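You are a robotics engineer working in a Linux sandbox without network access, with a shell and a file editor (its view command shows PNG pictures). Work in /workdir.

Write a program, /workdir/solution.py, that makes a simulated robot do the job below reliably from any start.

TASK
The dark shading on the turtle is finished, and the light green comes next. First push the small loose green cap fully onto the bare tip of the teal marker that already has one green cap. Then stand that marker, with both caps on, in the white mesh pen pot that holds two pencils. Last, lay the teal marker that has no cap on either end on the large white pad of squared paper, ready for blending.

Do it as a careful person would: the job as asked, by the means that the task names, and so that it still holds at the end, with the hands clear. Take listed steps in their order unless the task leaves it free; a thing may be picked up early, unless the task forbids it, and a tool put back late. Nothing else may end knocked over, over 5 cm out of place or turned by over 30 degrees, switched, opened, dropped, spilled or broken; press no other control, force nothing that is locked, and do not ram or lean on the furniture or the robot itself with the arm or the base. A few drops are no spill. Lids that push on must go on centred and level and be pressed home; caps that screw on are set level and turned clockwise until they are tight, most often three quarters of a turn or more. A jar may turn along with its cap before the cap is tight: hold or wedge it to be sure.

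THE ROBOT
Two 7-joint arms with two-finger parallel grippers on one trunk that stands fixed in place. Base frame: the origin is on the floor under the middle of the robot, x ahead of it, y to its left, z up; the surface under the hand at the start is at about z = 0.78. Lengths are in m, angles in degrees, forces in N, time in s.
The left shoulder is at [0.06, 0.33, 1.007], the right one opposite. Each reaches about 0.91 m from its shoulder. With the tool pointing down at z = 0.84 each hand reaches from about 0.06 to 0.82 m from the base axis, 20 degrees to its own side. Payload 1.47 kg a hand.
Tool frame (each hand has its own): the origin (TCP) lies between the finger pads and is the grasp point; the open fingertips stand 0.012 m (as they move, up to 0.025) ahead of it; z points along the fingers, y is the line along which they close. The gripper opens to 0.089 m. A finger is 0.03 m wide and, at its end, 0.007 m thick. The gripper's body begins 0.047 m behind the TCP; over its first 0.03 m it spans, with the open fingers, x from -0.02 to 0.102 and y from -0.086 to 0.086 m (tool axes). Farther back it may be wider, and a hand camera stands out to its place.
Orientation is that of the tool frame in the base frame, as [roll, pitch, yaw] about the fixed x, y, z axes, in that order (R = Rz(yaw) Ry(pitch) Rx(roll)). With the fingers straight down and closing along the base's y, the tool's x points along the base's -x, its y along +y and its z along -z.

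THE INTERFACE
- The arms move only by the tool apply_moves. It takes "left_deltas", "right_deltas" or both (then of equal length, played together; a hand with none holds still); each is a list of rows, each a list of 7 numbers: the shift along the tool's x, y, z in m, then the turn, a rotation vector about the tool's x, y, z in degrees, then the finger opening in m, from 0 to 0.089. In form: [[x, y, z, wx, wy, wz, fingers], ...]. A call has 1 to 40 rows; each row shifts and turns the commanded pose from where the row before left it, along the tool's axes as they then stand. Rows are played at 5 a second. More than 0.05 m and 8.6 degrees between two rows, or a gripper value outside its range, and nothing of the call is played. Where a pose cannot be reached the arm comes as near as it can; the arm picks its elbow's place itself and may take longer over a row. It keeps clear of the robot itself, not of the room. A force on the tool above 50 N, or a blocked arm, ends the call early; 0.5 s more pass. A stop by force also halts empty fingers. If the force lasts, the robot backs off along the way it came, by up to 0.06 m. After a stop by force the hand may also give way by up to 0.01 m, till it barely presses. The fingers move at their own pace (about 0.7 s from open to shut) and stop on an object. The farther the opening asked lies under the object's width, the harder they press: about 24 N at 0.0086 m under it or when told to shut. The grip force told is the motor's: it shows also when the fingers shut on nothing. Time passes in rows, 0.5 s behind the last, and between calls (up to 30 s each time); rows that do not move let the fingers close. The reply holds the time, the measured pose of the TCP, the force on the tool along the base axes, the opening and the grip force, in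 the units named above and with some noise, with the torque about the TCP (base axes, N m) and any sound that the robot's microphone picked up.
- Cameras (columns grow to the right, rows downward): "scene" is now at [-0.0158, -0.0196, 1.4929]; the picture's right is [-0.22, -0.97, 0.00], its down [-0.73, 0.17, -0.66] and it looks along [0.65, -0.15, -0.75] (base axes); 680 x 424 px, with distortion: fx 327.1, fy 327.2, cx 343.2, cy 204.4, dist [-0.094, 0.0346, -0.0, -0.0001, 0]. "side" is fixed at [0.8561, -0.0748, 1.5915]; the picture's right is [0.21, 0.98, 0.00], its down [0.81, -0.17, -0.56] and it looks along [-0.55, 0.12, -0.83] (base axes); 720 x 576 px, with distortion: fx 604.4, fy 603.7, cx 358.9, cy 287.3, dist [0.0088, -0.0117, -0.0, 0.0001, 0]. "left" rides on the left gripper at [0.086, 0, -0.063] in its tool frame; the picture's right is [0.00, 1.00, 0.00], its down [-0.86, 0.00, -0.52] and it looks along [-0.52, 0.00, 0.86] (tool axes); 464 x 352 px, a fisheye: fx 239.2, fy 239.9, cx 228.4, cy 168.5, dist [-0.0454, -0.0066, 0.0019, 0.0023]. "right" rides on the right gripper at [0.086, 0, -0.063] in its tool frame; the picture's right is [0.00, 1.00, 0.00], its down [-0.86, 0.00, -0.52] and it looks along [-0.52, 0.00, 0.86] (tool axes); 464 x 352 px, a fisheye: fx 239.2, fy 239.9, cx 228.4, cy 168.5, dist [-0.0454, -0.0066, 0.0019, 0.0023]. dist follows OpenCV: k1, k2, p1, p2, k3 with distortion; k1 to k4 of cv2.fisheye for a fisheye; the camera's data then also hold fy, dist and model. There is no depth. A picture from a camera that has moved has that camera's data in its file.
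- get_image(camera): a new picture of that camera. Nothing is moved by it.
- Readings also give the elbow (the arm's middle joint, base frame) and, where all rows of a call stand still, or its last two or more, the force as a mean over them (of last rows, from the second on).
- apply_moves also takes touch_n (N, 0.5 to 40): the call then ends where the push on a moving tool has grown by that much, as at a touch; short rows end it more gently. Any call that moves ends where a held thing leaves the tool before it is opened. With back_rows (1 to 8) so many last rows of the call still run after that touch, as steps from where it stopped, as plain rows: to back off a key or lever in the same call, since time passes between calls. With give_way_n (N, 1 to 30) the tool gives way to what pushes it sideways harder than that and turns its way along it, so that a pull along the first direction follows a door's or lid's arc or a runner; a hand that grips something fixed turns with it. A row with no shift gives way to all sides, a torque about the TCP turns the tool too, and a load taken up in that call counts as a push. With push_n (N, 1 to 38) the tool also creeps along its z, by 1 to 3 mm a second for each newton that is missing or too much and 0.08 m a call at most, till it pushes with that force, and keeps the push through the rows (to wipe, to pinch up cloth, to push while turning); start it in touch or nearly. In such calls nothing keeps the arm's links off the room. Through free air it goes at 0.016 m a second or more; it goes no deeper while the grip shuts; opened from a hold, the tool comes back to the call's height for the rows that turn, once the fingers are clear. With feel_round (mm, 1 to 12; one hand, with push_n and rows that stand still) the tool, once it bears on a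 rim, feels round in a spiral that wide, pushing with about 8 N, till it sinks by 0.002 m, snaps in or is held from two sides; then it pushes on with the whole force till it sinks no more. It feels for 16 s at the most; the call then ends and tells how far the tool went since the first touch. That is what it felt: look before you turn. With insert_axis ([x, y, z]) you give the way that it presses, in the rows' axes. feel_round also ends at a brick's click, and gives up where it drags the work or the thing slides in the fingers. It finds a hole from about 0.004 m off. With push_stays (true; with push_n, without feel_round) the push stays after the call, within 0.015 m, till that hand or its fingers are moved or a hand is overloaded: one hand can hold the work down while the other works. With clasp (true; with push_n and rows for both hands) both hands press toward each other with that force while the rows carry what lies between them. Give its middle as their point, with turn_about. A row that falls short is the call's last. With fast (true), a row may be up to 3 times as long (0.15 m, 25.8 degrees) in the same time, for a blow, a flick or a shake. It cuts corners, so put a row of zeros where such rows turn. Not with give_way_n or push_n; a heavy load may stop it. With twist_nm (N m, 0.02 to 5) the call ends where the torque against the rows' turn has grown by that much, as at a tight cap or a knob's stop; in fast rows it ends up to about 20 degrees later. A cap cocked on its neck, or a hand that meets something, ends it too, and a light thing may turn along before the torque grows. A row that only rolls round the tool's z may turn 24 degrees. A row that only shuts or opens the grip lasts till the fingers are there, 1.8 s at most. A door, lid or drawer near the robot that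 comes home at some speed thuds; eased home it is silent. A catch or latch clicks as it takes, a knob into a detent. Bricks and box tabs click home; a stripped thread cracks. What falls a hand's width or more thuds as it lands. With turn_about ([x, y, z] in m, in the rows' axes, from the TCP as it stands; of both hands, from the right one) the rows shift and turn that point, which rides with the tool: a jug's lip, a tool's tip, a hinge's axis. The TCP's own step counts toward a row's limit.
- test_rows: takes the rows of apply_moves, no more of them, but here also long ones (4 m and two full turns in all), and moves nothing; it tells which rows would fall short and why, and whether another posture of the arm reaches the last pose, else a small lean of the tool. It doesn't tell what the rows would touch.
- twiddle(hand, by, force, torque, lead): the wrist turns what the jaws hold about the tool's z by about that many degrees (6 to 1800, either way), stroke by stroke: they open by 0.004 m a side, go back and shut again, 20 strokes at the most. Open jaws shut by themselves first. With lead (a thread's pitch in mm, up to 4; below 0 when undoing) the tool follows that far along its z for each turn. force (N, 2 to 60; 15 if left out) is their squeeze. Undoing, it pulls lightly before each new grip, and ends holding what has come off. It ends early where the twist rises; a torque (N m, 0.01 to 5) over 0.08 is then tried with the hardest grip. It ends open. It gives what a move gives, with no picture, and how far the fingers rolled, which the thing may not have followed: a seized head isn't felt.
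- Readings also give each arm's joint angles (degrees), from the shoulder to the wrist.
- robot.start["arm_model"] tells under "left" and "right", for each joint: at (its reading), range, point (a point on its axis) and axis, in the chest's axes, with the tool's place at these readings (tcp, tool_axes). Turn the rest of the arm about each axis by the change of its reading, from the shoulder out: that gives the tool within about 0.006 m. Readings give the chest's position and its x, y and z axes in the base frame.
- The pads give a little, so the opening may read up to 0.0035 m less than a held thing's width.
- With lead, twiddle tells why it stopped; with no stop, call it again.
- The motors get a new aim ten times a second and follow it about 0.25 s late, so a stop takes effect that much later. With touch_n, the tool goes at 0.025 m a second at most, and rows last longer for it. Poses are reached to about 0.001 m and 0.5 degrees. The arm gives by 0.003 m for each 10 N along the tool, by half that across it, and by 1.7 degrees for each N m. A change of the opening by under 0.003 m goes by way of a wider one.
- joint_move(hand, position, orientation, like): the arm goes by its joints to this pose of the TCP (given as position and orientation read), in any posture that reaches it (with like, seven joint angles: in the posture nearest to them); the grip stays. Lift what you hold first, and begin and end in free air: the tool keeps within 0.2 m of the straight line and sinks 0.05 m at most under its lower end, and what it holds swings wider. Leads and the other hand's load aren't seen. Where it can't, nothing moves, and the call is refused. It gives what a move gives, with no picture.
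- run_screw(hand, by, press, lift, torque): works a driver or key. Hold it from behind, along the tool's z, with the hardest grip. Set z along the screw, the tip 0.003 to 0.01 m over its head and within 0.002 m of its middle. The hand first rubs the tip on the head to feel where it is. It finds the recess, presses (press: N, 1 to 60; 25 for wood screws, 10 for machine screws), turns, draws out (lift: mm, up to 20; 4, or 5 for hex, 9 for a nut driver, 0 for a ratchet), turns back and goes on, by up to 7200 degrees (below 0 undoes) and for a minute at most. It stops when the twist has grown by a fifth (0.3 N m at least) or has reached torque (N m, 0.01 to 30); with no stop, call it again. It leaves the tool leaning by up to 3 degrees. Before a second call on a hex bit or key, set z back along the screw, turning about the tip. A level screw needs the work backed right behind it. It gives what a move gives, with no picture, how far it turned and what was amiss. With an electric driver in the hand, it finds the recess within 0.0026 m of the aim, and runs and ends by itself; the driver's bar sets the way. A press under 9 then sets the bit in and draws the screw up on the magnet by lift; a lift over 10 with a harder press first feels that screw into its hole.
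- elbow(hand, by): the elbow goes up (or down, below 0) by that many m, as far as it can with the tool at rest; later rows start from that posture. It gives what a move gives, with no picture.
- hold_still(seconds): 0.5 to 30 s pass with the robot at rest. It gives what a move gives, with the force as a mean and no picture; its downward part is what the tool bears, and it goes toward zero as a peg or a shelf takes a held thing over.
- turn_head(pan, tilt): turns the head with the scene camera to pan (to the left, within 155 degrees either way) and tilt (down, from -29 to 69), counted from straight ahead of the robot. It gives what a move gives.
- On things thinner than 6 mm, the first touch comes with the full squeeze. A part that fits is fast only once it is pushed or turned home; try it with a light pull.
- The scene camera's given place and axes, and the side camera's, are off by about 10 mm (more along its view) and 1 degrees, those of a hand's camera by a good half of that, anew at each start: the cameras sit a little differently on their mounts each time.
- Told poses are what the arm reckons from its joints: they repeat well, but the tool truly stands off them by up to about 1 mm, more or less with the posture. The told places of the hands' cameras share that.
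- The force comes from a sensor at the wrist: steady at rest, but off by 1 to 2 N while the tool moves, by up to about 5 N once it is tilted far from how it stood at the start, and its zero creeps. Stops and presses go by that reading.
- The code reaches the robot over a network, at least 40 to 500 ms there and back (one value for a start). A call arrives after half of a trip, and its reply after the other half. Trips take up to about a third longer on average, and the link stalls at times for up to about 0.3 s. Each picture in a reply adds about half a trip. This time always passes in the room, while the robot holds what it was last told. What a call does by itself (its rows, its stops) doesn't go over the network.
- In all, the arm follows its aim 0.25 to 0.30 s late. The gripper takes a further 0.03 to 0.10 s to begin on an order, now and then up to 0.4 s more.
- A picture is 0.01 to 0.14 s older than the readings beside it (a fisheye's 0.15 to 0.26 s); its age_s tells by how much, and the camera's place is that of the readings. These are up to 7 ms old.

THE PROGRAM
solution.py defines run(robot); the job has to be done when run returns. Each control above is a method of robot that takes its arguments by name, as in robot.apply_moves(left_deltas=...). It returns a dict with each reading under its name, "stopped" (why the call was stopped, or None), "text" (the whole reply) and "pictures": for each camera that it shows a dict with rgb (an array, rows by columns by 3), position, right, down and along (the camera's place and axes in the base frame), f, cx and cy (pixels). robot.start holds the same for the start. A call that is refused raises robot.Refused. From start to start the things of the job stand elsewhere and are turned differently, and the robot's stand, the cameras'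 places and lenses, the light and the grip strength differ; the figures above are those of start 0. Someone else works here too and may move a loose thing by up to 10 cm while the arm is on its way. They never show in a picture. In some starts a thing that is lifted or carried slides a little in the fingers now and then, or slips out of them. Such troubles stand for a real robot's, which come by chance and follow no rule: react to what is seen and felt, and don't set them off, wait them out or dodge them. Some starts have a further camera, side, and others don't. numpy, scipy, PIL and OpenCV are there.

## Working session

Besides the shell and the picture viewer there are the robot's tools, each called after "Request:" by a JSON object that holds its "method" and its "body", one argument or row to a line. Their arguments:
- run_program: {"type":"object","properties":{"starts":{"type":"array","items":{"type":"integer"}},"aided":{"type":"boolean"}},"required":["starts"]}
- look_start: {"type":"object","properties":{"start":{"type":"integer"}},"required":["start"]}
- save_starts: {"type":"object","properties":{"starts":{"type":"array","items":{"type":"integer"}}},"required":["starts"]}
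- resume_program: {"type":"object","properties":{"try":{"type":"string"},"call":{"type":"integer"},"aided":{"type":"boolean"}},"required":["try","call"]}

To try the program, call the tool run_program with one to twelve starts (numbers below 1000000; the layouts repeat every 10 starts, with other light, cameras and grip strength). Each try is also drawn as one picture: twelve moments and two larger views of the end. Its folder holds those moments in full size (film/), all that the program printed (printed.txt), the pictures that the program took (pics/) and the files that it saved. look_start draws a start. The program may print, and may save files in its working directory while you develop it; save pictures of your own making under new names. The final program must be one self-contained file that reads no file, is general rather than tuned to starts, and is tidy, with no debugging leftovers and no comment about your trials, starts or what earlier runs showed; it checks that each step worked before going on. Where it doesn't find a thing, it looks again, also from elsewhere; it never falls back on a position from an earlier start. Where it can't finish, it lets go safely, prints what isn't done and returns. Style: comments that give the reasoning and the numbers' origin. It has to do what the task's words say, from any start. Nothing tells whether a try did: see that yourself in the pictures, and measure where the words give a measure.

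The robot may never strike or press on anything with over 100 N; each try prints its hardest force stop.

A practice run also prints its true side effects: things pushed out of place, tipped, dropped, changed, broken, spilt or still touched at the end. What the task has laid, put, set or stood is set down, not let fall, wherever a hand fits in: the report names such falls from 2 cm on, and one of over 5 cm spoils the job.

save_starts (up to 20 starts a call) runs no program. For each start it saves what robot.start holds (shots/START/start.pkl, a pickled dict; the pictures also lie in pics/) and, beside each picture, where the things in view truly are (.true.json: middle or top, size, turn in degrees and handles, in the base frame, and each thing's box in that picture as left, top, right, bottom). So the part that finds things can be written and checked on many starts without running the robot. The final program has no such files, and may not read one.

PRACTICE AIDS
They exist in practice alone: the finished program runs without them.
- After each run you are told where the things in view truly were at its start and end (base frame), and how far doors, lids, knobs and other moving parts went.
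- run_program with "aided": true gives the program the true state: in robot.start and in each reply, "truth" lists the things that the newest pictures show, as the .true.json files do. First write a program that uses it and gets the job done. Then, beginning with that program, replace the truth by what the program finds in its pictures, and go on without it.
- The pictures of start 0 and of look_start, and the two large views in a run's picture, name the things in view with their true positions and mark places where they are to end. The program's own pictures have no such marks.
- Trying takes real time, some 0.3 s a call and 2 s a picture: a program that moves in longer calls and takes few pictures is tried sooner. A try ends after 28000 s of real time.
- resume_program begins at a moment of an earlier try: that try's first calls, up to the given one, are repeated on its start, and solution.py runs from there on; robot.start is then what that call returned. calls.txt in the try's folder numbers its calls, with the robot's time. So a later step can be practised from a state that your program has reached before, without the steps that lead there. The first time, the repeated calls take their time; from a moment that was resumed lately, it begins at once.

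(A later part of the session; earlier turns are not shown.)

View /tmp/m1.png

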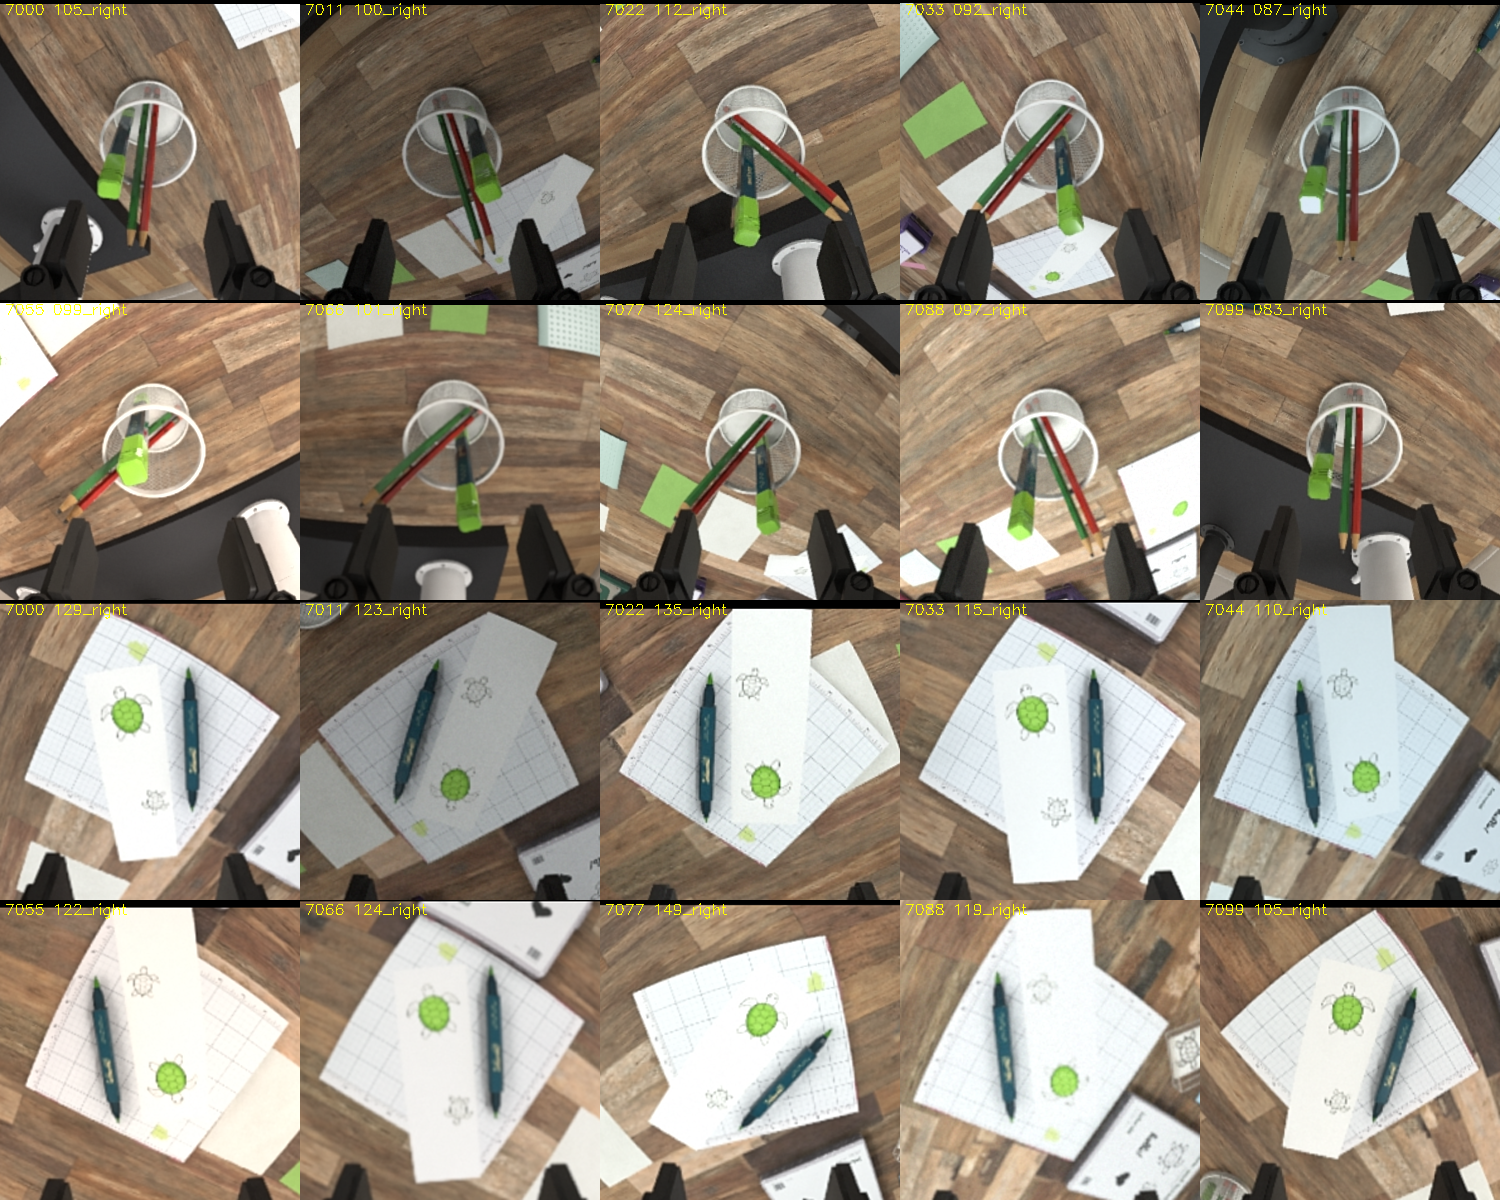

